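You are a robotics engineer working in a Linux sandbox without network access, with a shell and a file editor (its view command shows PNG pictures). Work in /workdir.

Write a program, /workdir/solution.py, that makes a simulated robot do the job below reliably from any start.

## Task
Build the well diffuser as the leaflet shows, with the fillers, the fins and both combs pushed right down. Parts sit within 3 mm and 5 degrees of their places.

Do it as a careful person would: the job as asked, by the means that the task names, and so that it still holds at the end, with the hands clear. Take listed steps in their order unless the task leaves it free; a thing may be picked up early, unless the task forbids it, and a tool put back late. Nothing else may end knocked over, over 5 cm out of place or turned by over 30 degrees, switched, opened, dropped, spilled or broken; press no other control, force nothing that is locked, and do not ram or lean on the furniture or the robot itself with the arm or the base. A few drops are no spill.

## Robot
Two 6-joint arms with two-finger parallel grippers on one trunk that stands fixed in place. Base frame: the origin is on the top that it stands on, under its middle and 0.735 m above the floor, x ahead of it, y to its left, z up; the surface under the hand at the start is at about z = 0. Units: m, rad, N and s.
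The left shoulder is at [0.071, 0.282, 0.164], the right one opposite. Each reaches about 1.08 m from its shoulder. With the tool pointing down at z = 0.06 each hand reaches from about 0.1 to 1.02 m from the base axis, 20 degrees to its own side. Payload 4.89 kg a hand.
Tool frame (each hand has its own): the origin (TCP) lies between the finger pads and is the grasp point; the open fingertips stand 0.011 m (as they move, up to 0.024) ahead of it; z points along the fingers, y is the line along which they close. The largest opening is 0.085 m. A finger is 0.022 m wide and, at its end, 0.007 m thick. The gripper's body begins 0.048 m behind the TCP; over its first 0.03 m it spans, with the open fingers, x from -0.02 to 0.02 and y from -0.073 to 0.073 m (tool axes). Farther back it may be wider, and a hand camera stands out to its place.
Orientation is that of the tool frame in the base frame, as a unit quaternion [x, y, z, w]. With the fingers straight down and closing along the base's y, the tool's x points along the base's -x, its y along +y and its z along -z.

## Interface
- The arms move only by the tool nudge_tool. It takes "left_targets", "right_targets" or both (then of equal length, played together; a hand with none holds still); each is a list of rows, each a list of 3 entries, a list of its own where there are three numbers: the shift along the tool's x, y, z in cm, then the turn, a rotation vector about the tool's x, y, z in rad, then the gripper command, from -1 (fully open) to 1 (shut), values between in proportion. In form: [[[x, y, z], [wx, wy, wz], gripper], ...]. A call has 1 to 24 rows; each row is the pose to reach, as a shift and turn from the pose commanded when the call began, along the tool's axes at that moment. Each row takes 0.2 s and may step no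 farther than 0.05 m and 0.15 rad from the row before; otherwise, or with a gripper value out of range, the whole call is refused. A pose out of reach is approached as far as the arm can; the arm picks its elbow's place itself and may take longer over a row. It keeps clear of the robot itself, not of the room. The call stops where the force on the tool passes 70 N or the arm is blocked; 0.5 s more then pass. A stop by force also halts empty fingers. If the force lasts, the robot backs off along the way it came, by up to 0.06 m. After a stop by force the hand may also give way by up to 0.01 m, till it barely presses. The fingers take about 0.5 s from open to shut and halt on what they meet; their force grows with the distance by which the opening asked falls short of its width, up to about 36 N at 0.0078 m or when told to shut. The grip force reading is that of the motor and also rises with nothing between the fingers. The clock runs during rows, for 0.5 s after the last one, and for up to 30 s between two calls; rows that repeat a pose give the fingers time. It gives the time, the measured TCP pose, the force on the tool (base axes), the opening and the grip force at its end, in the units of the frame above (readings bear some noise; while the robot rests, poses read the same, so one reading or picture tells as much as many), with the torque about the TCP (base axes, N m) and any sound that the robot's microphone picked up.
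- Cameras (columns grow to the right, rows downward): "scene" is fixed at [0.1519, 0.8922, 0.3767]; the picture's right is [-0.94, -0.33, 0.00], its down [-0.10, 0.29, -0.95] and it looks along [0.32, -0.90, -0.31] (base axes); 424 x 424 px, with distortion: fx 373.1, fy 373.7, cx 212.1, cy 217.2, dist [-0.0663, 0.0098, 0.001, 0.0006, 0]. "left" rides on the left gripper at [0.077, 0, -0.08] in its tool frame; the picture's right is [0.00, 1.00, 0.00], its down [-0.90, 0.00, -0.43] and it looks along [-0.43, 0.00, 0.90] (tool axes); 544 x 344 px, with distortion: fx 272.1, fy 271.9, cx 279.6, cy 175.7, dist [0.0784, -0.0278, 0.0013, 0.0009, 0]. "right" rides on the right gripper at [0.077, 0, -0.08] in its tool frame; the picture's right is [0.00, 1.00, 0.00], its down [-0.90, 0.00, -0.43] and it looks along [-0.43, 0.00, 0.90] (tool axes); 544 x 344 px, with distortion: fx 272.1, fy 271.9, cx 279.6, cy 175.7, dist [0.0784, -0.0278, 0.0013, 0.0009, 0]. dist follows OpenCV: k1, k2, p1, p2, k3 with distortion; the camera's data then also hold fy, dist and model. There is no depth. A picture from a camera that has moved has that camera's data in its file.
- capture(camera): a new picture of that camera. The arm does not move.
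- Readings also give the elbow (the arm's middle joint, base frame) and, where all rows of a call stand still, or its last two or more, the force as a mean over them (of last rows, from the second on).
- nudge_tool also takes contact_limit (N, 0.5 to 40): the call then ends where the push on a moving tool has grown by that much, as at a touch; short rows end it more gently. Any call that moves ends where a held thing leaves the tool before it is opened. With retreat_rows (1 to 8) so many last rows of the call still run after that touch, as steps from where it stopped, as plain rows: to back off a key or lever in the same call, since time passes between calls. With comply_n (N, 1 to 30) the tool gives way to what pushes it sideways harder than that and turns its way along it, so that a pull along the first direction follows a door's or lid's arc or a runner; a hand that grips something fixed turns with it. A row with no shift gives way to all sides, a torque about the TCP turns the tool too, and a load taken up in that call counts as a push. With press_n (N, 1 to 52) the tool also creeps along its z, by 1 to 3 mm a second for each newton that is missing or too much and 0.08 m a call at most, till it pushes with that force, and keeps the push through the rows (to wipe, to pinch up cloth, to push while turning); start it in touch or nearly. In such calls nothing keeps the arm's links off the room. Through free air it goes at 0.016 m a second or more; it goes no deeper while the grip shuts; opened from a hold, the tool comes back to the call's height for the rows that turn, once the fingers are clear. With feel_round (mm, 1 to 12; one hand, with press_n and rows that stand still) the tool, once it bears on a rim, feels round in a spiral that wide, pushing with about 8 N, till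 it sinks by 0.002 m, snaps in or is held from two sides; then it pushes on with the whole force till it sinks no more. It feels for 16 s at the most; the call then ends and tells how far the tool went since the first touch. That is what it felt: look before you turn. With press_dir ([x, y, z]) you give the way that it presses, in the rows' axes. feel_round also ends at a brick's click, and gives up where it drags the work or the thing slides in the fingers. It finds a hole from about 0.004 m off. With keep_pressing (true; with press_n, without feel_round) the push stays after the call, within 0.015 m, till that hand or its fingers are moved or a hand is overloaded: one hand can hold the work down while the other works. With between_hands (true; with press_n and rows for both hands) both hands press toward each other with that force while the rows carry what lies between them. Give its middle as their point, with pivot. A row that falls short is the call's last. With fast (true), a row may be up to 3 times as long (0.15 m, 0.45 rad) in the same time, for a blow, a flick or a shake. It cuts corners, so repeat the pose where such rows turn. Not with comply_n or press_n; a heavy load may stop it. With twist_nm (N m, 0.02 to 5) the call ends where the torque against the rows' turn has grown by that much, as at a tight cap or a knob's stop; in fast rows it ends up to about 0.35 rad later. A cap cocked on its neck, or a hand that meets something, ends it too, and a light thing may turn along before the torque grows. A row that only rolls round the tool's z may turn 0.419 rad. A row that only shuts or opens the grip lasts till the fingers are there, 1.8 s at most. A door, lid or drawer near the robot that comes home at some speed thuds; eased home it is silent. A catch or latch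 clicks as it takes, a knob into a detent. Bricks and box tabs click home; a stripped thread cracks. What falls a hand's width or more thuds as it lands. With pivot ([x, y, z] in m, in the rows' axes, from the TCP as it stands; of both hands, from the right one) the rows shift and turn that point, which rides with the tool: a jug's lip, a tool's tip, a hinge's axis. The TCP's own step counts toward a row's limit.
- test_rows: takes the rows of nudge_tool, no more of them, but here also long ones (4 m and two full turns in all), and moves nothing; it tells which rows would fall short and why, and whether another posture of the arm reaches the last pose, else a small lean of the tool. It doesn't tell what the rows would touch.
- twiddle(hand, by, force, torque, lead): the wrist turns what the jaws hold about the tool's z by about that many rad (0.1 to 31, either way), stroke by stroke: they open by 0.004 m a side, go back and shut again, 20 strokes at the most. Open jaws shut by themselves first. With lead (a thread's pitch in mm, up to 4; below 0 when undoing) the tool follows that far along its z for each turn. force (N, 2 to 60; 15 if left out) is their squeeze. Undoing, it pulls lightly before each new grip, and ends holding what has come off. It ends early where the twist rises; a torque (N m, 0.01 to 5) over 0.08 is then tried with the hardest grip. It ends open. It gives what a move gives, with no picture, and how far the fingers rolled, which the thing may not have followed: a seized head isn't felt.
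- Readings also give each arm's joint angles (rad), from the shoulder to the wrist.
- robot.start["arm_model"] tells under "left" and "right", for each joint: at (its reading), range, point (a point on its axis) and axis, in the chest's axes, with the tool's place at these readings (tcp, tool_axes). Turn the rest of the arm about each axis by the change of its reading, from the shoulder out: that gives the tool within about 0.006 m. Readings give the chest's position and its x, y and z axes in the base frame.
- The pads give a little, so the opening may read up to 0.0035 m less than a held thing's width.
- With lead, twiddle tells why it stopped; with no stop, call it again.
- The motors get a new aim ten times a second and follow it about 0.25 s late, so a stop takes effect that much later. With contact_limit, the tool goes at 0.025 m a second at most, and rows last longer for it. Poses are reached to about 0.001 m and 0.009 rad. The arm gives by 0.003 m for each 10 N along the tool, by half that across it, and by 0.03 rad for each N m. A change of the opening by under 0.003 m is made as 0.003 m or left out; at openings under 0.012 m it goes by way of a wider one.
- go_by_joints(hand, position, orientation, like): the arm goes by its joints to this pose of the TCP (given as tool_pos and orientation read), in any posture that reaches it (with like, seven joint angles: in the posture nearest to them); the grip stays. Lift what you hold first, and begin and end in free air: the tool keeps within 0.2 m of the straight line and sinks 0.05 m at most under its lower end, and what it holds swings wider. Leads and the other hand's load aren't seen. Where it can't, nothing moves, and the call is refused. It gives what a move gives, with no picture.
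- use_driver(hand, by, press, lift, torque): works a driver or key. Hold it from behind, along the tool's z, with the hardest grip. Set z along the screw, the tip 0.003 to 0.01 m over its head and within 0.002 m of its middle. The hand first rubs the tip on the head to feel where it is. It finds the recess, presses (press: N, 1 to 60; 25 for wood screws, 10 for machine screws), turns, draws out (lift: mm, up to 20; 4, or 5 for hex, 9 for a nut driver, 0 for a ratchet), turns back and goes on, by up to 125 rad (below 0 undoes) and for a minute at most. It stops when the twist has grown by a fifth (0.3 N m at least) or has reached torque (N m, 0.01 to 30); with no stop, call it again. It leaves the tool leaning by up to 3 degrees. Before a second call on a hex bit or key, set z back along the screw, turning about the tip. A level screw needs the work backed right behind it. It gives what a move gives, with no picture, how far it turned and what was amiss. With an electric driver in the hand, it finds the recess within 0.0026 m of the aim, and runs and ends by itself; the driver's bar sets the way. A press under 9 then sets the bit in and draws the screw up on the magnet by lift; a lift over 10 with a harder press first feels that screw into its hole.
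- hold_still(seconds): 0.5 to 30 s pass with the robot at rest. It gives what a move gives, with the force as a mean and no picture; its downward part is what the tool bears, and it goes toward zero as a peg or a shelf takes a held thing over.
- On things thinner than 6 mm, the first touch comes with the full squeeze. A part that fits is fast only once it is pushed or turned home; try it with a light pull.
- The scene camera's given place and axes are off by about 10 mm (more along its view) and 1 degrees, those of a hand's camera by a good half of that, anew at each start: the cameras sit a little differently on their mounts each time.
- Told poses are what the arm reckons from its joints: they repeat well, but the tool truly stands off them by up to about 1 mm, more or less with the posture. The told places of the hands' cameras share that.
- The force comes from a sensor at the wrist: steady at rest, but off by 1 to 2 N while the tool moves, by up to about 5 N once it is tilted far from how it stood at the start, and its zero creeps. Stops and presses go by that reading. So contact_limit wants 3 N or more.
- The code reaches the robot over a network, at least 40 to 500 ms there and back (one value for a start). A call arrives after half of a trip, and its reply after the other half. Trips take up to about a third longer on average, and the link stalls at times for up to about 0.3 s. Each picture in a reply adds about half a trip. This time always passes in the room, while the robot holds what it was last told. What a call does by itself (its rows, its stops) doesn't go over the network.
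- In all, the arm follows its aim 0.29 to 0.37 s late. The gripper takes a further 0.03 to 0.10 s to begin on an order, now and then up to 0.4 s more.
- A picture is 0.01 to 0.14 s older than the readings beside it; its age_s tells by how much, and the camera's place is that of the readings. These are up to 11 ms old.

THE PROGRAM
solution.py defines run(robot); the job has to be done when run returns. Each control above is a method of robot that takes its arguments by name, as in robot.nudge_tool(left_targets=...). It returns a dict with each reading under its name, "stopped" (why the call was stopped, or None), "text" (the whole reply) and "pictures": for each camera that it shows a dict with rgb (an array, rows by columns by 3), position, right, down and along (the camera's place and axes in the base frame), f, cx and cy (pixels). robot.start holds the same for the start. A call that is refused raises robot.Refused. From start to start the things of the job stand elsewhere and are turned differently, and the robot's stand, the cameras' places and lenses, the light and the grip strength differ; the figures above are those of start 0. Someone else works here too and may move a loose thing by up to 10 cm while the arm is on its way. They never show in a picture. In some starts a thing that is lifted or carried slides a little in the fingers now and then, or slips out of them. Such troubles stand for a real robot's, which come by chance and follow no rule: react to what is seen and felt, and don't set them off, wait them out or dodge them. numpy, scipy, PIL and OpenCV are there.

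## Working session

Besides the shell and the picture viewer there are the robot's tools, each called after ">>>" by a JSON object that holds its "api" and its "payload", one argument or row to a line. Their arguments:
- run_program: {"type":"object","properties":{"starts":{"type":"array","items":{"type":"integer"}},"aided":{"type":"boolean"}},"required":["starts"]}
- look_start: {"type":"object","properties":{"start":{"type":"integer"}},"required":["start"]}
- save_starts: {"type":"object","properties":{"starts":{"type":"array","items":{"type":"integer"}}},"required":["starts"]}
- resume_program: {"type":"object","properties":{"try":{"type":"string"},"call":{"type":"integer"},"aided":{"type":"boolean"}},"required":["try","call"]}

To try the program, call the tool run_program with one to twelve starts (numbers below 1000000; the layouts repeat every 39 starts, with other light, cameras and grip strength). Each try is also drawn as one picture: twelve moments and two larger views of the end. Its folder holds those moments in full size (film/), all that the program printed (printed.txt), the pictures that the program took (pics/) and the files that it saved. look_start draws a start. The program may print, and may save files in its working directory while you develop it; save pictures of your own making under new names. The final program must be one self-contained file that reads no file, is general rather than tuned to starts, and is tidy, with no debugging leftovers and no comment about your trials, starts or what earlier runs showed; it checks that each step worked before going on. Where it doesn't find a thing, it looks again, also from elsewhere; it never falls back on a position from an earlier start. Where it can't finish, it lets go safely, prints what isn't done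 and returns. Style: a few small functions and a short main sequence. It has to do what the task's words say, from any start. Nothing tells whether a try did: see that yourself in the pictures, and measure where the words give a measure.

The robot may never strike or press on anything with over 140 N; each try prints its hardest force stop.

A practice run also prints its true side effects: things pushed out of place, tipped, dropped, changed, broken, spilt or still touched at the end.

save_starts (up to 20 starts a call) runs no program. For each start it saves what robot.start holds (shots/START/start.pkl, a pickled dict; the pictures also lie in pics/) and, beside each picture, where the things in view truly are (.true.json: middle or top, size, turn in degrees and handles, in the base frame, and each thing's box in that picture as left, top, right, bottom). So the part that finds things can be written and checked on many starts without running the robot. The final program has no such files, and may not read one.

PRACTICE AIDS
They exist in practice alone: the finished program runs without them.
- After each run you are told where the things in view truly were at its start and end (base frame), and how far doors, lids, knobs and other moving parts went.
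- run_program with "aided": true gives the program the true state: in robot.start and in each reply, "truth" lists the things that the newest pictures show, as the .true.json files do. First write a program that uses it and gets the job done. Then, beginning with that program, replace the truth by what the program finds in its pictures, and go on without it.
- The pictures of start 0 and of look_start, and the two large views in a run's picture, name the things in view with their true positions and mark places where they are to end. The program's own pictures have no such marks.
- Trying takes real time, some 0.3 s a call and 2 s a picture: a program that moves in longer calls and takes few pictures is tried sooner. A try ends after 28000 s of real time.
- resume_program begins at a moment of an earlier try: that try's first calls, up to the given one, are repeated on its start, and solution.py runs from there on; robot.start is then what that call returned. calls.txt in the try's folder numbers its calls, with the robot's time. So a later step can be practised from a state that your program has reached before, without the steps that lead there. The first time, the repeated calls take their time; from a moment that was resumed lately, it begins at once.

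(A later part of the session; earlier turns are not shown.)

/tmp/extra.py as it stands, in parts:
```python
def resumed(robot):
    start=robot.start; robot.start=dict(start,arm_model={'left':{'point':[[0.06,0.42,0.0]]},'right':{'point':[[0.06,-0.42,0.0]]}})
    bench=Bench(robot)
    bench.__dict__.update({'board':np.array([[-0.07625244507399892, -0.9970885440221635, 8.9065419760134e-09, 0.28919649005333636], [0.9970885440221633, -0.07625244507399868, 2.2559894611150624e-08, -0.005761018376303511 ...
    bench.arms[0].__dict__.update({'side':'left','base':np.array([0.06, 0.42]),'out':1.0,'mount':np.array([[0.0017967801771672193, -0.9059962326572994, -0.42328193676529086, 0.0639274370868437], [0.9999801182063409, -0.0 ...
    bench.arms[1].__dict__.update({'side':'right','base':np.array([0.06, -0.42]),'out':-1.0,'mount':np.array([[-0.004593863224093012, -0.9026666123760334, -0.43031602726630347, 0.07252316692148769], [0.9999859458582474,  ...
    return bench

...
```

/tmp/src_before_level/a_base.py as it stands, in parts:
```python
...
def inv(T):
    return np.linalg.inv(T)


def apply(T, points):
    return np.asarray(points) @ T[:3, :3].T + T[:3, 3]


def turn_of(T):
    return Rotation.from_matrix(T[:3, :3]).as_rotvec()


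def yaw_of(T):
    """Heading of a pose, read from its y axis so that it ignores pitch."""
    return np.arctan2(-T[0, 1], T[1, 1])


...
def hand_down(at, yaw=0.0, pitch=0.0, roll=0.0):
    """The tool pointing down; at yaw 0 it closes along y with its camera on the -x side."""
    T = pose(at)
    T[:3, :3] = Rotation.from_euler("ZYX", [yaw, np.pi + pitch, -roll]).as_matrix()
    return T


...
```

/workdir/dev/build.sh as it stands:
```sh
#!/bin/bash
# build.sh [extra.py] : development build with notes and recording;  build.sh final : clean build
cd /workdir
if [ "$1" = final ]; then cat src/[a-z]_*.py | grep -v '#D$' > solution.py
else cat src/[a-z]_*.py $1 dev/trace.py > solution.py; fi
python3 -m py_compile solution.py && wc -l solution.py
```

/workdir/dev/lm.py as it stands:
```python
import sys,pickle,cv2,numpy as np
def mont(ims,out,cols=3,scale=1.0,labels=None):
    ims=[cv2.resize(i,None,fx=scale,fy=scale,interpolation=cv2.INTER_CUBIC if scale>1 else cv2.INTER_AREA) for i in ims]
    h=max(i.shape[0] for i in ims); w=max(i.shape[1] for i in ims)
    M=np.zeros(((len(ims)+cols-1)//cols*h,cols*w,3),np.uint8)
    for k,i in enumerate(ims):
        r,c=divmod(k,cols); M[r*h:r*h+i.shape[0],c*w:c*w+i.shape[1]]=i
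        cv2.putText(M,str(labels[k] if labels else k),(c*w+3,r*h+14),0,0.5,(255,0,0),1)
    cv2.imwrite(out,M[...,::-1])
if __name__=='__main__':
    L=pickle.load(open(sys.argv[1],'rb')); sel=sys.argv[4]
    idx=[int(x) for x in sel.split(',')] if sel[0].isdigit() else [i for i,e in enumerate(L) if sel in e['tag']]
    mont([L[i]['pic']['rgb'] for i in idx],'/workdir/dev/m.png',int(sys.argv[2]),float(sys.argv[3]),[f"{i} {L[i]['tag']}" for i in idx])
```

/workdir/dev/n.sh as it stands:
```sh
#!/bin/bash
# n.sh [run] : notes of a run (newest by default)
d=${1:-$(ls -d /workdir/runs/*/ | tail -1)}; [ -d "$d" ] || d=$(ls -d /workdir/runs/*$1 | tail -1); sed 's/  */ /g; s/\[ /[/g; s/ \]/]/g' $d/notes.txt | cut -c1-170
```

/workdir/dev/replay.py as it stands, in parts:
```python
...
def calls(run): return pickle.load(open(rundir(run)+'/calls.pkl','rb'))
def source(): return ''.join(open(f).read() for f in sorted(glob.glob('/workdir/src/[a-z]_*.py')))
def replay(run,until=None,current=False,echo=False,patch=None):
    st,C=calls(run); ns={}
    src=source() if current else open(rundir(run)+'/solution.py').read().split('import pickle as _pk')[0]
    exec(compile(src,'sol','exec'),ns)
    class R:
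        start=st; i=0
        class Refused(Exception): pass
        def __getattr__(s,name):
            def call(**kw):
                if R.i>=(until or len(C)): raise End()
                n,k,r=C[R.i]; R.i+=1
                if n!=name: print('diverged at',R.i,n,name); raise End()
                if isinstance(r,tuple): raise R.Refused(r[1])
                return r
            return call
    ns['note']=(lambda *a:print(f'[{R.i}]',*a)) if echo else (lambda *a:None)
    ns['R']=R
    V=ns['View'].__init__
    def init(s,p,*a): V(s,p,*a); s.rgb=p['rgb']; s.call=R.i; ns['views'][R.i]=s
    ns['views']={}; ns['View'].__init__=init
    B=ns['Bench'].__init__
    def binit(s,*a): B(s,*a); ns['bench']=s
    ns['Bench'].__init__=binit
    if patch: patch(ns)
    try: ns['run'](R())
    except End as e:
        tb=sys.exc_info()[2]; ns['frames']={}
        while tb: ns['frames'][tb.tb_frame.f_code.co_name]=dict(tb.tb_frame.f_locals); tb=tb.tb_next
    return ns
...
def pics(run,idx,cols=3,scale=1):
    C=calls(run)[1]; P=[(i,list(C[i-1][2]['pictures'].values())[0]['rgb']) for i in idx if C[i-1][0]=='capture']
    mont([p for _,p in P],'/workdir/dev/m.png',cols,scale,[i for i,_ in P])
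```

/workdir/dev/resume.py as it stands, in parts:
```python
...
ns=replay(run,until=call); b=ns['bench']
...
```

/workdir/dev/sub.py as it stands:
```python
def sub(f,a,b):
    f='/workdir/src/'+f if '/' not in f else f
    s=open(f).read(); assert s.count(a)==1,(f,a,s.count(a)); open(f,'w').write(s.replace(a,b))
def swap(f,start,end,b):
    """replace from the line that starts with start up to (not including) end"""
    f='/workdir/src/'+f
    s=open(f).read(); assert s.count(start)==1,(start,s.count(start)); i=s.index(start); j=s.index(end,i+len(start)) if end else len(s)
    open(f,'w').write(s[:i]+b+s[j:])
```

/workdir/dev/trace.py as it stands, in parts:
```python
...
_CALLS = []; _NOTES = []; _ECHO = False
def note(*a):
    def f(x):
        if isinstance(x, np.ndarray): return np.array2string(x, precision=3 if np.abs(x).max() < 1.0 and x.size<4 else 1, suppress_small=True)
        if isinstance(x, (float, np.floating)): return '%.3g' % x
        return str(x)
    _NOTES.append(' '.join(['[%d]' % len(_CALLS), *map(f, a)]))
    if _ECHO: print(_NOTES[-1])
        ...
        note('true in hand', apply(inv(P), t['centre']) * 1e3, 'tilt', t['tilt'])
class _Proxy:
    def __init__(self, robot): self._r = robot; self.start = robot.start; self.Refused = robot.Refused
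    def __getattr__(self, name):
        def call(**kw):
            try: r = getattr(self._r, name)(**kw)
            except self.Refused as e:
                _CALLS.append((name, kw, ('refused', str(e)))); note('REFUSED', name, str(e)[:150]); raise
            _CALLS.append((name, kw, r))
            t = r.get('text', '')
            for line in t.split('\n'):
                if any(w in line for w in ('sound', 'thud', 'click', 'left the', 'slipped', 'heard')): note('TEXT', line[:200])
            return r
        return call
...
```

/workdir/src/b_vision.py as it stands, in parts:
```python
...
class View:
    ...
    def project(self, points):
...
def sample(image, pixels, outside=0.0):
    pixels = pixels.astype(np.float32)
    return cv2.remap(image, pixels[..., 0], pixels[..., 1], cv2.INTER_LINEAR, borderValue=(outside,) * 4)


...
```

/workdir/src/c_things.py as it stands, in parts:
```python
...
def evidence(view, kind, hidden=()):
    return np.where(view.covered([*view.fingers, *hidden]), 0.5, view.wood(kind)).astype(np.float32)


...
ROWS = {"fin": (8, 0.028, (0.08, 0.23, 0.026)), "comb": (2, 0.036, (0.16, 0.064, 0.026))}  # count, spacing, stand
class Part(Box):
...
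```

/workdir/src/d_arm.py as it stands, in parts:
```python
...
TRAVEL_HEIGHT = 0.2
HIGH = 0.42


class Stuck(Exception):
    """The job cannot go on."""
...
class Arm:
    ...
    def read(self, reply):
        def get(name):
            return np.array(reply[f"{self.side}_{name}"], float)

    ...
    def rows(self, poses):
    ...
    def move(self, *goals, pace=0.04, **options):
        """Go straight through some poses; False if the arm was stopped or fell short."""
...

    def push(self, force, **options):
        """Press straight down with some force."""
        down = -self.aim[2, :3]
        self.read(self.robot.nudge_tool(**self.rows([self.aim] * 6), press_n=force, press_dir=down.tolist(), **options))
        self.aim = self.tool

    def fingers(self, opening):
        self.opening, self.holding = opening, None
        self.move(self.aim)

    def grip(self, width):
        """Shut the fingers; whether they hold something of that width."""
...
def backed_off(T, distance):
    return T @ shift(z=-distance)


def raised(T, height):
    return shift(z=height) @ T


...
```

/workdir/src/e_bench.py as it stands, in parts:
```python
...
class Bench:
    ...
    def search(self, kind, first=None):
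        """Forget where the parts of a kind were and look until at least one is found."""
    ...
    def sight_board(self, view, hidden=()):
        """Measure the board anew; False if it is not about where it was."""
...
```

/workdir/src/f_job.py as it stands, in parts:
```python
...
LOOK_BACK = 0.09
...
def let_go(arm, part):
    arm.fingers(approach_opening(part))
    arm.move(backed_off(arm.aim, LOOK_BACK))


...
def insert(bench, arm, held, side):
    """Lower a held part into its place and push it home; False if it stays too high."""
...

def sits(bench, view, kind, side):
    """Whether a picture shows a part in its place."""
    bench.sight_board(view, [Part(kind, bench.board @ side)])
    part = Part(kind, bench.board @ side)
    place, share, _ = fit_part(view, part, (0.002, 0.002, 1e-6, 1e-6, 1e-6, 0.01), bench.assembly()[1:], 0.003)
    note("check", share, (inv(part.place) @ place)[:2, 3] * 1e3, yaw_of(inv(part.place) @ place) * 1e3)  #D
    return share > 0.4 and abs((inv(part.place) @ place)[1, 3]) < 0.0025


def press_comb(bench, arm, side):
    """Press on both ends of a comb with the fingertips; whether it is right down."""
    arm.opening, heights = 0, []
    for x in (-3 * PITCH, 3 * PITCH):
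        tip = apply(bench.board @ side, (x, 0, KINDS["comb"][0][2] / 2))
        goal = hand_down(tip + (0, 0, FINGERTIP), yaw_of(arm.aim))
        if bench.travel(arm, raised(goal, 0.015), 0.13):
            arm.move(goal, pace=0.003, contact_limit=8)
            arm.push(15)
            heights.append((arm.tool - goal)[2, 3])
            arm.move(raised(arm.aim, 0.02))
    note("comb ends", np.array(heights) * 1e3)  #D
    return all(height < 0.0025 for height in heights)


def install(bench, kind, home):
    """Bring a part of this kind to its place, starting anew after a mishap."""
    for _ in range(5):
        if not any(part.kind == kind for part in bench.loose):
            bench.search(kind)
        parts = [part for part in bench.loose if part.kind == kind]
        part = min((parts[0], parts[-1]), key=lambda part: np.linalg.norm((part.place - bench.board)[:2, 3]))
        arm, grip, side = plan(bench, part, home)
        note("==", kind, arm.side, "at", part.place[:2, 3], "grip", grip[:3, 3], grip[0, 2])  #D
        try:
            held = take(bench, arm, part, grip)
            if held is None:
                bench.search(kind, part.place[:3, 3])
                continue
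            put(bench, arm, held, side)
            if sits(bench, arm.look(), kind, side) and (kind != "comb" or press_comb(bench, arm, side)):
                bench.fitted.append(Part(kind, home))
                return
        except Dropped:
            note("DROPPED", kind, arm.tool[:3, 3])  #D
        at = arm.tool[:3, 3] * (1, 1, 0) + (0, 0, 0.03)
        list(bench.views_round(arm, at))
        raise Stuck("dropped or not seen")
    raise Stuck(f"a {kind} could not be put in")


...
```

>>> {"api": "run_program", "payload": {
  "starts": [0,9],
  "aided": true
}}

```text
start 0: the program ran to its end; ended at 503 s after 290 calls; force stops 0; side effects: none; picture: runs/024_start0/film.png
truly, at the start (base frame, m): grooved backboard middle [0.314, -0.067, 0.016], turned -178.0 degrees; low well filler middle [0.164, -0.188, 0.012], turned -96.0 degrees; low well filler middle [0.228, -0.257, 0.012], turned -88.0 degrees; middling well filler middle [0.218, -0.32, 0.018], turned -100.0 degrees; middling well filler middle [0.405, -0.218, 0.018], turned -109.0 degrees; high well filler middle [0.393, -0.31, 0.024], turned -109.0 degrees; plywood fin middle [0.34, 0.425, 0.045], turned 13.0 degrees; plywood fin middle [0.347, 0.397, 0.045], turned 13.0 degrees; plywood fin middle [0.353, 0.37, 0.045], turned 13.0 degrees; plywood fin middle [0.359, 0.343, 0.045], turned 13.0 degrees; plywood fin middle [0.366, 0.316, 0.045], turned 13.0 degrees; plywood fin middle [0.372, 0.288, 0.045], turned 13.0 degrees; plywood fin middle [0.379, 0.261, 0.045], turned 13.0 degrees; plywood fin middle [0.385, 0.234, 0.045], turned 13.0 degrees; walnut comb middle [0.378, -0.399, 0.04], turned 10.0 degrees; walnut comb middle [0.384, -0.435, 0.04], turned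 10.0 degrees
truly, at the end (base frame, m): grooved backboard middle [0.315, -0.071, 0.016], turned -177.0 degrees; low well filler middle [0.214, -0.076, 0.03], turned 3.0 degrees; low well filler middle [0.417, -0.065, 0.03], turned 3.0 degrees; middling well filler middle [0.35, -0.069, 0.036], turned 3.0 degrees; middling well filler middle [0.282, -0.072, 0.036], turned 3.0 degrees; high well filler middle [0.316, -0.071, 0.042], turned 3.0 degrees; plywood fin middle [0.34, 0.424, 0.045], turned 13.0 degrees; plywood fin middle [0.347, 0.397, 0.045], turned 13.0 degrees; plywood fin middle [0.353, 0.37, 0.045], turned 13.0 degrees; plywood fin middle [0.359, 0.343, 0.045], turned 13.0 degrees; plywood fin middle [0.366, 0.315, 0.045], turned 13.0 degrees; plywood fin middle [0.263, -0.074, 0.045], turned -87.0 degrees; plywood fin middle [0.23, -0.075, 0.045], turned -87.0 degrees; plywood fin middle [0.195, -0.077, 0.045], turned -87.0 degrees; walnut comb middle [0.378, -0.399, 0.04], turned 10.0 degrees; walnut comb middle [0.384, -0.435, 0.04], turned 10.0 degrees
Not finished: dropped or not seen

start 9: the program ran to its end; ended at 131 s after 83 calls; force stops 0; side effects: none; picture: runs/024_start9/film.png
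truly, at the start (base frame, m): grooved backboard middle [0.333, -0.001, 0.016], turned -86.0 degrees; middling well filler middle [0.21, -0.321, 0.018], turned -85.0 degrees; middling well filler middle [0.355, -0.21, 0.018], turned -101.0 degrees; high well filler middle [0.397, -0.285, 0.024], turned -80.0 degrees; plywood fin middle [0.389, 0.403, 0.045], turned 19.0 degrees; plywood fin middle [0.398, 0.377, 0.045], turned 19.0 degrees; plywood fin middle [0.408, 0.351, 0.045], turned 19.0 degrees; plywood fin middle [0.417, 0.324, 0.045], turned 19.0 degrees; plywood fin middle [0.426, 0.298, 0.045], turned 19.0 degrees; plywood fin middle [0.436, 0.271, 0.045], turned 19.0 degrees; plywood fin middle [0.445, 0.245, 0.045], turned 19.0 degrees; plywood fin middle [0.454, 0.219, 0.045], turned 19.0 degrees; walnut comb middle [0.304, -0.419, 0.04], turned 25.0 degrees; walnut comb middle [0.319, -0.452, 0.04], turned 25.0 degrees; leaflet middle [0.598, -0.096, 0.133], turned -96.0 degrees; slotted fin holder middle [0.422, 0.311, 0.013], turned -71.0 degrees
truly, at the end (base frame, m): grooved backboard middle [0.333, -0.001, 0.016], turned -86.0 degrees; low well filler middle [0.147, -0.056, 0.012], turned -56.0 degrees; low well filler middle [0.185, -0.193, 0.012], turned -93.0 degrees; middling well filler middle [0.21, -0.321, 0.018], turned -85.0 degrees; middling well filler middle [0.355, -0.21, 0.018], turned -101.0 degrees; high well filler middle [0.397, -0.285, 0.024], turned -80.0 degrees; plywood fin middle [0.389, 0.403, 0.045], turned 19.0 degrees; plywood fin middle [0.398, 0.377, 0.045], turned 19.0 degrees; plywood fin middle [0.408, 0.351, 0.045], turned 19.0 degrees; plywood fin middle [0.417, 0.324, 0.045], turned 19.0 degrees; plywood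 fin middle [0.426, 0.298, 0.045], turned 19.0 degrees; plywood fin middle [0.436, 0.271, 0.045], turned 19.0 degrees; plywood fin middle [0.445, 0.245, 0.045], turned 19.0 degrees; plywood fin middle [0.454, 0.219, 0.045], turned 19.0 degrees; walnut comb middle [0.304, -0.419, 0.04], turned 25.0 degrees; walnut comb middle [0.319, -0.452, 0.04], turned 25.0 degrees
Not finished: dropped or not seen
```

```bash
cd /workdir; dev/n.sh 024_start0 | tail -52; echo; dev/n.sh 024_start9 | tail -8
```

```text
[159] == high filler right at [0.394 -0.31] grip [0. -0. 0.037] -1.22e-16
[162] part high filler 0.856 0.926 [0.3 0.1 4.7] [0.81 -0.391] 3.56
[168] gripped 0.0284
[172] board 0.993 [0.079 0.077 0.846] [0.167 -0.037] -0.568
[172] true in hand [0.058 -0.484 0.425] tilt 0
[172] held 0.852 change [-0.8 0.2 -1.3] 18
[177] lowered False off [-0.169 -0.206 -0.086] [0.1 0.7 -0.4]
[178] pushed None off [0.4 -0.4 -1.8] [-3.2 -3. 11.4]
[181] board 0.913 [0.1 0.1 1.] [-0. -1.6] 0.0121
[181] check 0.737 [-0.218 -0.184] 0.191
[186] == fin left at [0.387 0.233] grip [-0.016 0. 0.04] 1.22e-16
[189] part fin 0.769 0.889 [0.2 0.2 4.3] [-1.2 -0.1] 3.93
[195] gripped 0.004
[199] board 0.87 [0.1 0.1 1.8] [-0.792 -0.995] -5.19
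[199] true in hand [-0.718 -0.133 0.104] tilt 0
[201] rested [-0.572 -0.9 -0.142] [-1.4 1.4 2.9] [1.1 1.5 10.8]
[202] board 0.943 [0.1 0.1 1.7] [0.148 0.491] 3.27
[202] true in hand [0.471 -0.891 0.003] tilt 0
[202] held 0.604 change [1.5 -0.5 -0.] -1.35e-06
[209] fed True left 3.4
[210] lowered False off [0.7 -1. 0.4] [0.4 -1.4 2.2]
[211] pushed None off [0.579 -0.932 0.344] [0.5 -1.7 10.1]
[214] board 0.823 [0.2 0.1 1.6] [0.1 -1.4] 2.22
[214] check 0.407 [1.9 -0.7] 5.42
[216] == fin left at [0.381 0.261] grip [-0.016 0. 0.04] 1.22e-16
[219] part fin 0.777 0.889 [0.2 0.2 5.5] [-1.2 -0.1] 0.729
[224] gripped 0.004
[228] board 0.872 [0.2 0.1 1.4] [-0.09 0.31] 1.97
[228] true in hand [-0.828 -0.27 0.13] tilt 0
[230] rested [-0.663 0.128 -0.226] [-4.2 -1.3 4.7] [1.5 -0.2 12.8]
[231] board 0.716 [0.2 0.2 2.1] [0.071 0.841] 1.63
[231] true in hand [-0.332 -0.263 0.001] tilt 0
[231] held 0.778 change [-0.078 -0.406 -0.] -2.28e-06
[238] fed True left 4.3
[239] lowered False off [-0.167 -0.915 0.41] [2. -1. 1.9]
[240] pushed None off [0. -1.1 0.2] [1.1 0.6 10.6]
[243] board 0.73 [0.2 0.1 1.8] [0.5 -1.3] 3.87
[243] check 0.972 [-0.457 -0.803] -0.408
[245] == fin left at [0.375 0.288] grip [-0.016 0. 0.04] 1.22e-16
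[248] part fin 0.776 0.907 [0.2 0.2 5.2] [-1.4 0.] 2.98
[254] gripped 0.004
[258] board 0.837 [0.2 0.1 1.5] [0.044 -0.07] -1.85
[258] true in hand [-1.1 -0.8 -0.] tilt 0
[260] rested [-0.446 0.356 0.007] [-1.4 -0.6 -0.1] [0.7 1.9 12.4]
[261] board 0.858 [0.1 0.1 1.3] [-0.147 -0.059] 0.346
[261] true in hand [-0.635 -0.919 0.002] tilt 0
[261] held 0.692 change [0.12 -0.43 -0.] 3.67e-07
[267] fed True left 4.2
[268] lowered False off [-0.215 -0.587 0.068] [0.9 -0.7 2.4]
[269] pushed None off [-0.115 -0.787 -0.032] [0.5 0.8 10.9]
[272] board 0.862 [0.2 0.1 1.2] [0.351 -0.052] 1.33
[272] check 0.389 [2. 0.1] 0.406

[41] sighting middling filler 0.752 0.87 [0.207 -0.323]
[44] sighting high filler 0.768 0.912 [0.398 -0.285]
[49] sighting fin 0.708 1 [0.422 0.31]
[53] == low filler right at [0.147 -0.047] grip [-0. 0. 0.019] 1.22e-16
[57] part low filler 0.857 0.843 [0.2 0.2 4.9] [-0.365 -0.165] 1.42
[62] gripped 0.0285
[65] TEXT stopped in row 4 (right hand): the held thing left the tool; the commanded pose is now the measured one
[65] DROPPED low filler [0.203 -0.063 0.1]
```

```bash
cd /workdir/dev; python3 - <<'E'
from replay import *
pics('024_start0',[199,202,214,243,261,272],3,1)
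E
```

```text
(no output)
```

View /workdir/dev/m.png

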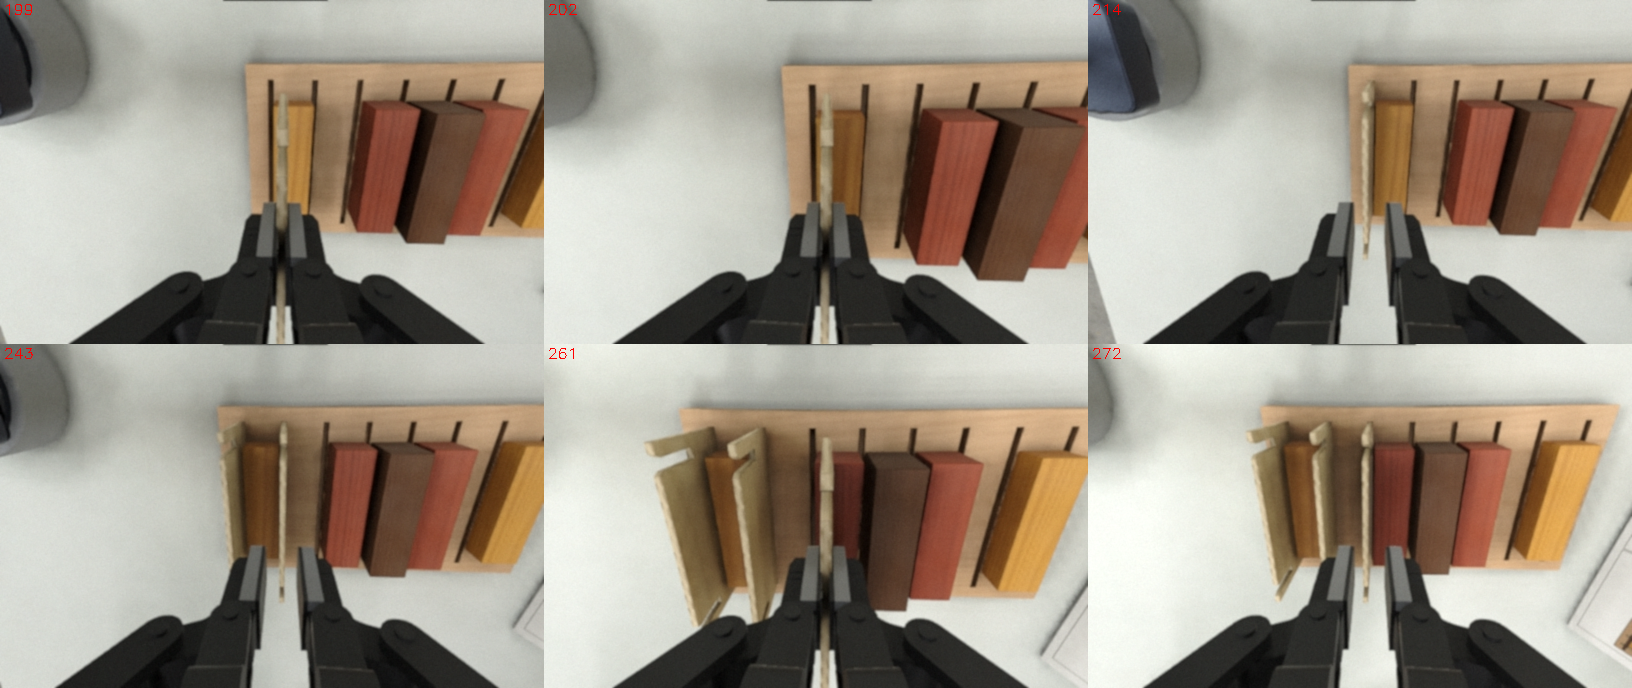

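```bash
cd /workdir/dev; python3 - <<'E'
from sub import *
swap('f_job.py','def sits(','def press_comb(','''def sits(bench, view, kind, side):
    """Whether a picture shows a part's wood all along the top of its place."""
    bench.sight_board(view, [Part(kind, bench.board @ side)])
    part = Part(kind, bench.board @ side)
    lines = [[(x * part.size[0], y, part.size[2] / 2) for x in np.linspace(-0.36, 0.36, 40)] for y in np.linspace(-0.002, 0.002, 5)]
    found = sample(evidence(view, part.wood), view.project(apply(part.place, lines)), 0.5)
    note("check", np.sum(found > 0.5, 1), np.sum(found < 0.5, 1))  #D
    return any(np.sum(line > 0.5) > 1.5 * np.sum(line < 0.5) + 4 for line in found)


''')
sub('f_job.py','''        raise Stuck("dropped or not seen")''','''        if kind in ROWS: raise Stuck("dropped or not seen")
        bench.search(kind, at)''')
E
./build.sh; python3 - <<'E'
import sys; sys.path.insert(0,'/workdir/dev')
from replay import *
N={}; exec(source(),N); N['note']=lambda *a:print('   ',*a) if a[0]=='check' else None
for run in ['024_start0','023_start4','023_start9']:
    def patch(ns):
        f=ns['sits']; ns['truth']=lambda *a:None; ns['_CALLS']=[(0,0,{'text':''})]
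        def g(bench,view,kind,side):
            r=f(bench,view,kind,side); print(kind,N['sits'](bench,view,kind,side),end=''); return r
        ns['sits']=g
    replay(run,patch=patch)
E
```

```text
1220 solution.py
    check [40 40 40 40 39] [0 0 0 0 1]
low filler True    check [40 40 40 40 40] [0 0 0 0 0]
low filler True    check [40 40 40 40 40] [0 0 0 0 0]
middling filler True    check [40 40 40 40 40] [0 0 0 0 0]
middling filler True    check [40 40 40 40 40] [0 0 0 0 0]
high filler True    check [40 39 31 14  0] [ 0  1  9 25 40]
fin True    check [40 40 40 34 29] [ 0  0  0  6 11]
fin True    check [40 28  0  0  0] [ 0 12 40 40 40]
fin TrueNot finished: dropped or not seen
    check [40 40 40 40 40] [0 0 0 0 0]
low filler True    check [40 40 40 40 40] [0 0 0 0 0]
low filler True    check [40 40 40 40 40] [0 0 0 0 0]
middling filler True    check [40 40 40 40 40] [0 0 0 0 0]
middling filler True    check [40 40 40 40 40] [0 0 0 0 0]
high filler True    check [ 0  4 21 39 40] [40 36 19  1  0]
fin True    check [34 40 40 40 28] [ 6  0  0  0 12]
fin True    check [ 7 40 40 40 39] [32  0  0  0  1]
fin True    check [35 40 40 40 37] [5 0 0 0 3]
fin True    check [14 40 40 40 40] [25  0  0  0  0]
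fin True    check [35 40 40 40 31] [5 0 0 0 9]
fin True    check [29 40 40 40 40] [10  0  0  0  0]
fin True    check [33 40 40 40 38] [7 0 0 0 2]
fin True    check [40 40 40 40 40] [0 0 0 0 0]
comb TrueNot finished: no comb was found
    check [40 40 40 40 40] [0 0 0 0 0]
low filler True    check [40 40 40 40 40] [0 0 0 0 0]
low filler True    check [40 40 40 40 40] [0 0 0 0 0]
middling filler True    check [40 40 40 40 40] [0 0 0 0 0]
middling filler True    check [40 40 40 40 40] [0 0 0 0 0]
high filler True    check [39 40 40 40 28] [ 1  0  0  0 10]
fin True    check [40 40 40 40 32] [0 0 0 0 8]
fin True    check [40 40 40 28  4] [ 0  0  0 10 36]
fin True    check [40 40 40 40 33] [0 0 0 0 6]
fin True    check [40 40 40 40  0] [ 0  0  0  0 40]
fin True    check [40 40 40 40 30] [ 0  0  0  0 10]
fin True    check [40 40 40 40 19] [ 0  0  0  0 20]
fin True    check [40 40 40 40 32] [0 0 0 0 8]
fin True    check [39 40 40 40 40] [1 0 0 0 0]
comb TrueNot finished: a comb does not go in
```

```bash
cd /workdir/dev; python3 - <<'E'
from replay import *
for run in ['024_start0','023_start4']:
  st,C=calls(run); print(run)
  for i,(n,k,r) in enumerate(C,1):
    if n=='capture' and i>195:
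        B=[t for t in r['truth'] if 'backboard' in t['name']]
        if not B: continue
        b=B[0]; c,s=np.cos(np.radians(b['yaw'])),np.sin(np.radians(b['yaw']))
        F=[(round(((t['centre'][0]-b['centre'][0])*c+(t['centre'][1]-b['centre'][1])*s)*1e3),t['tilt']) for t in r['truth'] if t['name']=='plywood fin' and np.linalg.norm(np.subtract(t['centre'],b['centre']))<0.14 and t['centre'][2]<0.047]
        print(i,sorted(F),end=' | ')
print(r.get('truth') if 0 else b)
E
```

```text
024_start0
199 [] | 202 [] | 214 [(120, 3)] | 219 [(120, 3)] | 228 [(120, 3)] | 231 [(120, 3)] | 243 [(85, 0), (120, 3)] | 248 [(85, 0), (120, 3)] | 258 [(85, 0), (120, 3)] | 261 [(85, 0), (120, 3)] | 272 [(52, 2), (85, 0), (120, 4)] | 275 [(52, 2), (85, 0), (120, 4)] | 278 [(52, 2), (85, 0), (120, 4)] | 281 [(52, 2), (85, 0), (120, 4)] | 284 [(52, 2), (85, 0), (120, 4)] | 287 [(52, 2), (85, 0), (120, 4)] | 290 [(52, 2), (85, 0), (120, 4)] | 023_start4
196 [] | 205 [] | 213 [] | 222 [] | 229 [] | 237 [] | 247 [] | 259 [(121, 3)] | 264 [(121, 3)] | 273 [(121, 3)] | 282 [(121, 3)] | 294 [(85, 0), (121, 3)] | 299 [(85, 0), (121, 3)] | 309 [(85, 0), (121, 3)] | 319 [(85, 0), (121, 3)] | 328 [(51, 0), (85, 0), (121, 3)] | 333 [(51, 0), (85, 0), (121, 3)] | 343 [(51, 0), (85, 0), (121, 3)] | 353 [(51, 0), (85, 0), (121, 4)] | 364 [(17, 0), (51, 0), (85, 0), (121, 4)] | 369 [(17, 0), (51, 0), (85, 0), (121, 4)] | 379 [(17, 0), (51, 0), (85, 0), (121, 4)] | 389 [(-17, 0), (17, 0), (51, 0), (85, 0), (121, 4)] | 394 [(-17, 0), (17, 0), (51, 0), (85, 0), (121, 4)] | 404 [(-17, 0), (17, 0), (51, 0), (85, 0), (121, 4)] | 415 [(-51, 0), (-17, 0), (17, 0), (51, 0), (85, 0), (121, 4)] | 420 [(-51, 0), (-17, 0), (17, 0), (51, 0), (85, 0), (121, 4)] | 430 [(-51, 0), (-17, 0), (17, 0), (51, 0), (85, 0), (121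, 4)] | 441 [(-85, 0), (-51, 0), (-17, 0), (17, 0), (51, 0), (85, 0), (121, 4)] | 446 [(-85, 0), (-51, 0), (-17, 0), (17, 0), (51, 0), (85, 0), (121, 4)] | 455 [(-85, 0), (-51, 0), (-17, 0), (17, 0), (51, 0), (85, 0), (121, 4)] | 465 [(-119, 0), (-85, 0), (-51, 0), (-16, 0), (17, 0), (51, 0), (85, 0), (121, 4)] | 473 [(-119, 0), (-85, 0), (-51, 0), (-16, 0), (17, 0), (51, 0), (85, 0), (121, 4)] | 483 [(-119, 0), (-85, 0), (-51, 0), (-16, 0), (17, 0), (51, 0), (85, 0), (121, 4)] | 490 [(-119, 0), (-85, 0), (-51, 0), (-17, 0), (17, 0), (51, 0), (85, 0), (119, 0)] | 495 [(-119, 0), (-85, 0), (-51, 0), (-17, 0), (17, 0), (51, 0), (85, 0), (119, 0)] | 498 [(-119, 0), (-85, 0), (-51, 0), (-17, 0), (17, 0), (51, 0), (85, 0), (119, 0)] | 504 [(-119, 0), (-85, 0), (-51, 0), (-17, 0), (17, 0), (51, 0), (85, 0), (119, 0)] | 509 [(-119, 0), (-85, 0), (-51, 0), (-17, 0), (17, 0), (51, 0), (85, 0), (119, 0)] | 512 [(-119, 0), (-85, 0), (-51, 0), (-17, 0), (17, 0), (51, 0), (85, 0), (119, 0)] | 515 [(-119, 0), (-85, 0), (-51, 0), (-17, 0), (17, 0), (51, 0), (85, 0), (119, 0)] | 521 [(-119, 0), (-85, 0), (-51, 0), (-17, 0), (17, 0), (51, 0), (85, 0), (119, 0)] | 528 [(-119, 0), (-85, 0), (-51, 0), (-17, 0), (17, 0), (51, 0), (85, 0), (119, 0)] | 534 [(-119, 0), (-85, 0), (-51, 0), (-17, 0), (17, 0), (51, 0), (85, 0), (119, 0)] | 541 [(-119, 0), (-85, 0), (-51, 0), (-17, 0), (17, 0), (51, 0), (85, 0), (119, 0)] | {'name': 'grooved backboard', 'centre': [0.215, 0.019, 0.016], 'size': [0.276, 0.152, 0.032], 'yaw': -168.0, 'tilt': 0, 'foot_top_z': [0.0, 0.032]}
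```

```bash
cd /workdir/dev; sed -n 207,214p ../runs/024_start0/calls.txt; cat > x4.py <<'E'

def run(robot):
    bench = resumed(robot); arm = bench.arms[0]
    def look(tag):
        arm.look(); T = [t for t in _CALLS[-1][2].get('truth', []) if t['name'] == 'plywood fin']
        t = min(T, key=lambda t: np.linalg.norm(t['centre'] - arm.tool[:3, 3]))
        note(tag, arm.width, apply(inv(arm.tool), t['centre']) * 1e3, t['tilt'], t['foot_top_z'], arm.tool[:3,3]*1e3, turn_of(arm.tool @ inv(hand_down((0,0,0), yaw_of(arm.tool))))*1e3, arm.force)
    arm.aim = arm.tool
    look('pushed')
    arm.read(robot.hold_still(seconds=1)); look('still')
    arm.fingers(0.014); look('open')
    arm.move(backed_off(arm.aim, 0.01), pace=0.04); look('up 10')
    arm.move(backed_off(arm.aim, 0.08), pace=0.04); look('up 90')
E
python3 resume.py 024_start0 211 x4.py
```

```text
207 354.6 s nudge_tool
208 358.3 s nudge_tool
209 361.5 s nudge_tool
210 363.2 s nudge_tool
211 365.4 s nudge_tool
212 367.2 s nudge_tool
213 368.9 s nudge_tool
214 369.3 s captureTraceback (most recent call last):
  File "/workdir/dev/resume.py", line 5, in <module>
    ns=replay(run,until=call); b=ns['bench']
  File "/workdir/dev/replay.py", line 33, in replay
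    try: ns['run'](R())
         ~~~~~~~~~^^^^^
  File "sol", line 1180, in run
  File "sol", line 1163, in install
  File "sol", line 1118, in put
  File "sol", line 1061, in gauge
  File "sol", line 1036, in carry
NameError: name 'truth' is not defined
```

```bash
cd /workdir/dev; python3 - <<'E'
from sub import *
sub('/workdir/dev/replay.py',"    ns['R']=R\n","    ns['R']=R; ns['truth']=lambda *a:None; ns['_CALLS']=[(0,0,{'text':''})]\n")
E
python3 resume.py 024_start0 211 x4.py
```

```text
1242 solution.py
```

>>> {"api": "resume_program", "payload": {
  "try": "024_start0",
  "call": 211,
  "aided": true
}}

```text
start 0: the program ran to its end; ended at 375 s after 9 calls; force stops 0; side effects: none; picture: runs/025_start0/film.png
truly, at the start (base frame, m): grooved backboard middle [0.314, -0.067, 0.016], turned -178.0 degrees; low well filler middle [0.164, -0.188, 0.012], turned -96.0 degrees; low well filler middle [0.228, -0.257, 0.012], turned -88.0 degrees; middling well filler middle [0.218, -0.32, 0.018], turned -100.0 degrees; middling well filler middle [0.405, -0.218, 0.018], turned -109.0 degrees; high well filler middle [0.393, -0.31, 0.024], turned -109.0 degrees; plywood fin middle [0.34, 0.425, 0.045], turned 13.0 degrees; plywood fin middle [0.347, 0.397, 0.045], turned 13.0 degrees; plywood fin middle [0.353, 0.37, 0.045], turned 13.0 degrees; plywood fin middle [0.359, 0.343, 0.045], turned 13.0 degrees; plywood fin middle [0.366, 0.316, 0.045], turned 13.0 degrees; plywood fin middle [0.372, 0.288, 0.045], turned 13.0 degrees; plywood fin middle [0.379, 0.261, 0.045], turned 13.0 degrees; plywood fin middle [0.385, 0.234, 0.045], turned 13.0 degrees; walnut comb middle [0.378, -0.399, 0.04], turned 10.0 degrees; walnut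 comb middle [0.384, -0.435, 0.04], turned 10.0 degrees
truly, at the end (base frame, m): grooved backboard middle [0.315, -0.07, 0.016], turned -177.0 degrees; low well filler middle [0.214, -0.075, 0.03], turned 3.0 degrees; low well filler middle [0.417, -0.065, 0.03], turned 3.0 degrees; middling well filler middle [0.349, -0.068, 0.036], turned 3.0 degrees; middling well filler middle [0.282, -0.071, 0.036], turned 2.0 degrees; high well filler middle [0.316, -0.07, 0.042], turned 3.0 degrees; plywood fin middle [0.34, 0.424, 0.045], turned 13.0 degrees; plywood fin middle [0.347, 0.397, 0.045], turned 13.0 degrees; plywood fin middle [0.353, 0.37, 0.045], turned 13.0 degrees; plywood fin middle [0.359, 0.343, 0.045], turned 13.0 degrees; plywood fin middle [0.366, 0.315, 0.045], turned 13.0 degrees; plywood fin middle [0.372, 0.288, 0.045], turned 13.0 degrees; plywood fin middle [0.379, 0.261, 0.045], turned 13.0 degrees; plywood fin middle [0.197, -0.075, 0.045], turned -87.0 degrees; walnut comb middle [0.378, -0.399, 0.04], turned 10.0 degrees; walnut comb middle [0.384, -0.435, 0.04], turned 10.0 degrees
```

```bash
cd /workdir; dev/n.sh
```

```text
[1] pushed 0.004 [-15.8 -0.2 41.] 0 [0.008, 0.082] [196.6 -59.1 86.] [-1.2 3.7 -0.] [0.5 -1.7 10.1]
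[3] still 0.004 [-15.8 -0.2 41.] 0 [0.008, 0.082] [196.6 -59.1 86.] [-1.2 3.6 -0.] [0.8 -1.7 10.1]
[5] open 0.0139 [-15.8 -0.2 41.] 0 [0.008, 0.082] [196.7 -59.2 86.] [-0.6 4.2 -0.] [1.3 -0.3 0.2]
[7] up 10 0.0139 [-16.9 -0. 45.7] 0 [0.008, 0.082] [196.4 -58.1 90.7] [-0.7 3.9 -0.] [1.4 -0.5 0.]
[9] up 90 0.0139 [-16.7 0.3 126.3] 0 [0.008, 0.082] [196.4 -58.3 171.3] [-0.7 4.1 0.] [1.1 -0.4 0.1]
```

```bash
cd /workdir/dev; python3 - <<'E'
from replay import *
st,C=calls('024_start0')
for i in (200,201,210,211):
    print(i,{k:v for k,v in C[i-1][1].items() if 'targets' not in k}, len(C[i-1][1]['left_targets']), np.round(C[i-1][1]['left_targets'][-1][0],2)); print('\n'.join(l for l in C[i-1][2]['text'].split('\n') if not l.startswith(('right','chest','left_joint','left_elbow','left_or','left j'))))
for i in range(199,215):
    n,k,r=C[i-1]
    if n=='nudge_tool': print(i,np.round(np.array(k['left_targets'][-1][0])*10,1),np.array(r['left_tool_pos'])*1e3,r['left_ft_force'],r['stopped'] and r['stopped'][:60])
st,C=calls('025_start0')
print(C[3][2]['text'])
E
```

```text
200 {'contact_limit': 6} 12 [-0.04 -0.07  4.13]
time: 343.0
left_tool_pos: [0.2042, -0.0591, 0.1193]
left_ft_force: [2.1, -0.3, 1.6]
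left_torque: [0.05, 0.31, 0.02]
left_grip_width: 0.004
left_grasp_force: 32.2
stopped in row 12 (left hand): the force on the tool changed by as much as was asked; the commanded pose now lies on the row's line, as far along as the tool got
201 {'press_n': 12, 'press_dir': [4.800057600724177e-05, -0.002828033936407556, 0.9999959999519998]} 6 [ 0. -0.  0.]
time: 345.2
left_tool_pos: [0.2045, -0.0595, 0.1191]
left_ft_force: [1.1, 1.5, 10.8]
left_mean force: [1.15, 1.84, 10.39]
left_torque: [0.1, 0.36, 0.01]
left_grip_width: 0.004
left_grasp_force: 32.2
210 {'contact_limit': 7} 3 [0.1 0.  0.4]
time: 363.2
left_tool_pos: [0.1963, -0.0594, 0.0856]
left_ft_force: [0.4, -1.4, 2.2]
left_torque: [0.03, 0.27, 0.05]
left_grip_width: 0.004
left_grasp_force: 31.2
211 {'press_n': 11, 'press_dir': [0.0003691849624008969, 4.6102205491519864e-09, 0.9999999318512292]} 6 [0. 0. 0.]
time: 365.4
left_tool_pos: [0.1962, -0.0593, 0.0855]
left_ft_force: [0.5, -1.7, 10.1]
left_mean force: [0.4, -2.03, 9.24]
left_torque: [0.09, 0.24, 0.03]
left_grip_width: 0.004
left_grasp_force: 31.9
200 [-0.4 -0.7 41.3] [204.2 -59.1 119.3] [2.1, -0.3, 1.6] stopped in row 12 (left hand): the force on the tool changed
201 [ 0. -0.  0.] [204.5 -59.5 119.1] [1.1, 1.5, 10.8] None
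203 [  1.2 -10.8  -7.3] [193.6 -57.8 121.8] [1.8, -0.1, 0.3] None
204 [-0.4 -0.  -2.8] [193.7 -58.2 124.8] [1.8, -0.4, -0.3] None
205 [ 0.  -0.  -0.9] [193.7 -58.6 125.7] [1.7, -0.1, -0.2] None
206 [ 0.  -0.  -0.4] [193.7 -58.6 125.7] [1.7, -0.2, -0.5] None
207 [-1.1  2.  27. ] [195.7 -58.8  99.3] [1.4, -0.2, 0.7] None
208 [-0.2  0.   4. ] [195.2 -58.5  95.4] [2.0, -0.1, 0.3] None
209 [-1.1 -0.   6.2] [195.5 -60.1  88.6] [1.1, -0.6, 0.5] None
210 [1. 0. 4.] [196.3 -59.4  85.6] [0.4, -1.4, 2.2] None
211 [0. 0. 0.] [196.2 -59.3  85.5] [0.5, -1.7, 10.1] None
212 [ 0.  0. -0.] [196.2 -59.3  85.5] [1.2, -0.7, 0.5] None
213 [  0.   0. -90.] [195.6 -58.6 170.7] [1.5, -0.5, -0.8] None
time: 370.4
left_tool_pos: [0.1961, -0.0591, 0.0851]
left_orientation: [0.691, 0.723, -0.001, -0.001]
left_ft_force: [1.3, -0.3, 0.2]
left_mean force: [1.11, -0.47, 0.49]
left_torque: [0.07, 0.2, 0.0]
left_grip_width: 0.0139
left_grasp_force: 0.0
left_joint angles: [1.019, 0.192, 0.0, 2.082, 2.272, 1.567, -0.506]
left_elbow: [0.0971, 0.3471, 0.5811]
right_tool_pos: [0.3202, -0.8631, 0.4229]
right_orientation: [0.607, 0.795, -0.001, 0.003]
right_ft_force: [-0.2, 0.2, 0.6]
right_mean force: [0.06, 0.24, 0.35]
right_torque: [-0.01, -0.05, 0.0]
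right_grip_width: 0.0389
right_grasp_force: 0.1
right_joint angles: [-1.304, 0.023, 0.0, 1.354, 1.384, 1.569, -0.002]
right_elbow: [0.069, -0.4271, 0.5889]
left joints allow a turn about the tool's z of: [2.443, -3.491]
chest position: [0.0, 0.0001, 0.1639]
chest axes: [[1.0, 0.0, 0.0], [0.0, 1.0, 0.0], [0.0, 0.0, 1.0]]
```

```bash
cd /workdir/dev; python3 - <<'E'
s=open('x4.py').read()
s=s[:s.index("    look('pushed')")]+'''    arm.fingers(0.014); look('open')
    arm.move(backed_off(arm.aim, 0.09), pace=0.04); look('up 90')
    arm.move(backed_off(arm.aim, -0.08), pace=0.01); look('down')
    arm.move(backed_off(arm.aim, 0.08), pace=0.04); look('up 90')
'''
open('x4.py','w').write(s)
E
python3 resume.py 024_start0 211 x4.py
```

```text
1241 solution.py
```

>>> {"api": "resume_program", "payload": {
  "try": "024_start0",
  "call": 211,
  "aided": true
}}

```text
start 0: the program ran to its end; ended at 376 s after 8 calls; force stops 0; side effects: none; picture: runs/026_start0/film.png
truly, at the start (base frame, m): grooved backboard middle [0.314, -0.067, 0.016], turned -178.0 degrees; low well filler middle [0.164, -0.188, 0.012], turned -96.0 degrees; low well filler middle [0.228, -0.257, 0.012], turned -88.0 degrees; middling well filler middle [0.218, -0.32, 0.018], turned -100.0 degrees; middling well filler middle [0.405, -0.218, 0.018], turned -109.0 degrees; high well filler middle [0.393, -0.31, 0.024], turned -109.0 degrees; plywood fin middle [0.34, 0.425, 0.045], turned 13.0 degrees; plywood fin middle [0.347, 0.397, 0.045], turned 13.0 degrees; plywood fin middle [0.353, 0.37, 0.045], turned 13.0 degrees; plywood fin middle [0.359, 0.343, 0.045], turned 13.0 degrees; plywood fin middle [0.366, 0.316, 0.045], turned 13.0 degrees; plywood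 fin middle [0.372, 0.288, 0.045], turned 13.0 degrees; plywood fin middle [0.379, 0.261, 0.045], turned 13.0 degrees; plywood fin middle [0.385, 0.234, 0.045], turned 13.0 degrees; walnut comb middle [0.378, -0.399, 0.04], turned 10.0 degrees; walnut comb middle [0.384, -0.435, 0.04], turned 10.0 degrees
truly, at the end (base frame, m): grooved backboard middle [0.315, -0.07, 0.016], turned -177.0 degrees; low well filler middle [0.214, -0.075, 0.03], turned 3.0 degrees; low well filler middle [0.417, -0.065, 0.03], turned 3.0 degrees; middling well filler middle [0.349, -0.068, 0.036], turned 3.0 degrees; middling well filler middle [0.282, -0.071, 0.036], turned 2.0 degrees; high well filler middle [0.316, -0.07, 0.042], turned 3.0 degrees; plywood fin middle [0.34, 0.424, 0.045], turned 13.0 degrees; plywood fin middle [0.347, 0.397, 0.045], turned 13.0 degrees; plywood fin middle [0.353, 0.37, 0.045], turned 13.0 degrees; plywood fin middle [0.359, 0.343, 0.045], turned 13.0 degrees; plywood fin middle [0.366, 0.315, 0.045], turned 13.0 degrees; plywood fin middle [0.372, 0.288, 0.045], turned 13.0 degrees; plywood fin middle [0.379, 0.261, 0.045], turned 13.0 degrees; plywood fin middle [0.195, -0.075, 0.045], turned -87.0 degrees; walnut comb middle [0.378, -0.399, 0.04], turned 10.0 degrees; walnut comb middle [0.384, -0.435, 0.04], turned 10.0 degrees
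```

```bash
cd /workdir; dev/n.sh
```

```text
[2] open 0.0139 [-15.7 -2.4 40.8] 3 [0.008, 0.082] [196.8 -59.2 85.7] [-0.7 4.1 -0.] [1.1 -0.4 0.3]
[4] up 90 0.0139 [-16.4 -1.6 126.2] 3 [0.008, 0.082] [196.3 -58.5 171.2] [-0.6 4. 0.] [1.5 0.1 0.]
[6] down 0.0139 [-16.2 -2. 45.7] 3 [0.008, 0.082] [196.4 -58.7 90.7] [-0.4 4.1 -0.] [1.6 -0.5 0.7]
[8] up 90 0.0139 [-16.3 -1.6 126.2] 3 [0.008, 0.082] [196.4 -58.6 171.2] [-0.6 4.2 -0.] [1.6 -0.3 0.1]
```

```bash
cd /workdir/dev; python3 - <<'E'
from sub import *
swap('d_arm.py','    def push(','    def fingers(','''    def push(self, force, **options):
        """Press straight down with some force, then ease off; gives the pose that the hand reached."""
        down = -self.aim[2, :3]
        self.read(self.robot.nudge_tool(**self.rows([self.aim] * 6), press_n=force, press_dir=down.tolist(), **options))
        reached, felt = self.tool, np.clip(self.force[2], 0, force)
        self.aim = raised(reached, -GIVE * felt)
        self.move(raised(reached, -0.001))
        note("  push", felt, "->", self.force, (self.tool - reached)[:3, 3] * 1e3)  #D
        return reached

''')
sub('d_arm.py','HIGH = 0.42\n','HIGH = 0.42\nGIVE = 0.00042  # how far the aim runs ahead of the hand for each newton of a push\n')
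sub('d_arm.py','''then ease off; gives the pose that the hand reached."""''','''then ease off."""''')
sub('d_arm.py','''  #D
        return reached
''','''  #D
''')
sub('f_job.py','''    arm.move(backed_off(arm.aim, LOOK_BACK))''','''    arm.move(backed_off(arm.aim, LOOK_BACK), pace=0.015)''')
s=open('trace.py').read()
s=s.replace("class _Proxy:","""def leans(arm):
    note('leans', [t['tilt'] for t in _CALLS[-1][2].get('truth', []) if t['name'] == 'plywood fin' and t['tilt']])
class _Proxy:""")
open('trace.py','w').write(s)
sub('f_job.py','''    bench.sight_board(view, [Part(kind, bench.board @ side)])
''','''    leans(view)  #D
    bench.sight_board(view, [Part(kind, bench.board @ side)])
''')
sub('/workdir/dev/replay.py',"ns['truth']=lambda","ns['leans']=ns['truth']=lambda")
E
./build.sh
```

```text
1227 solution.py
```

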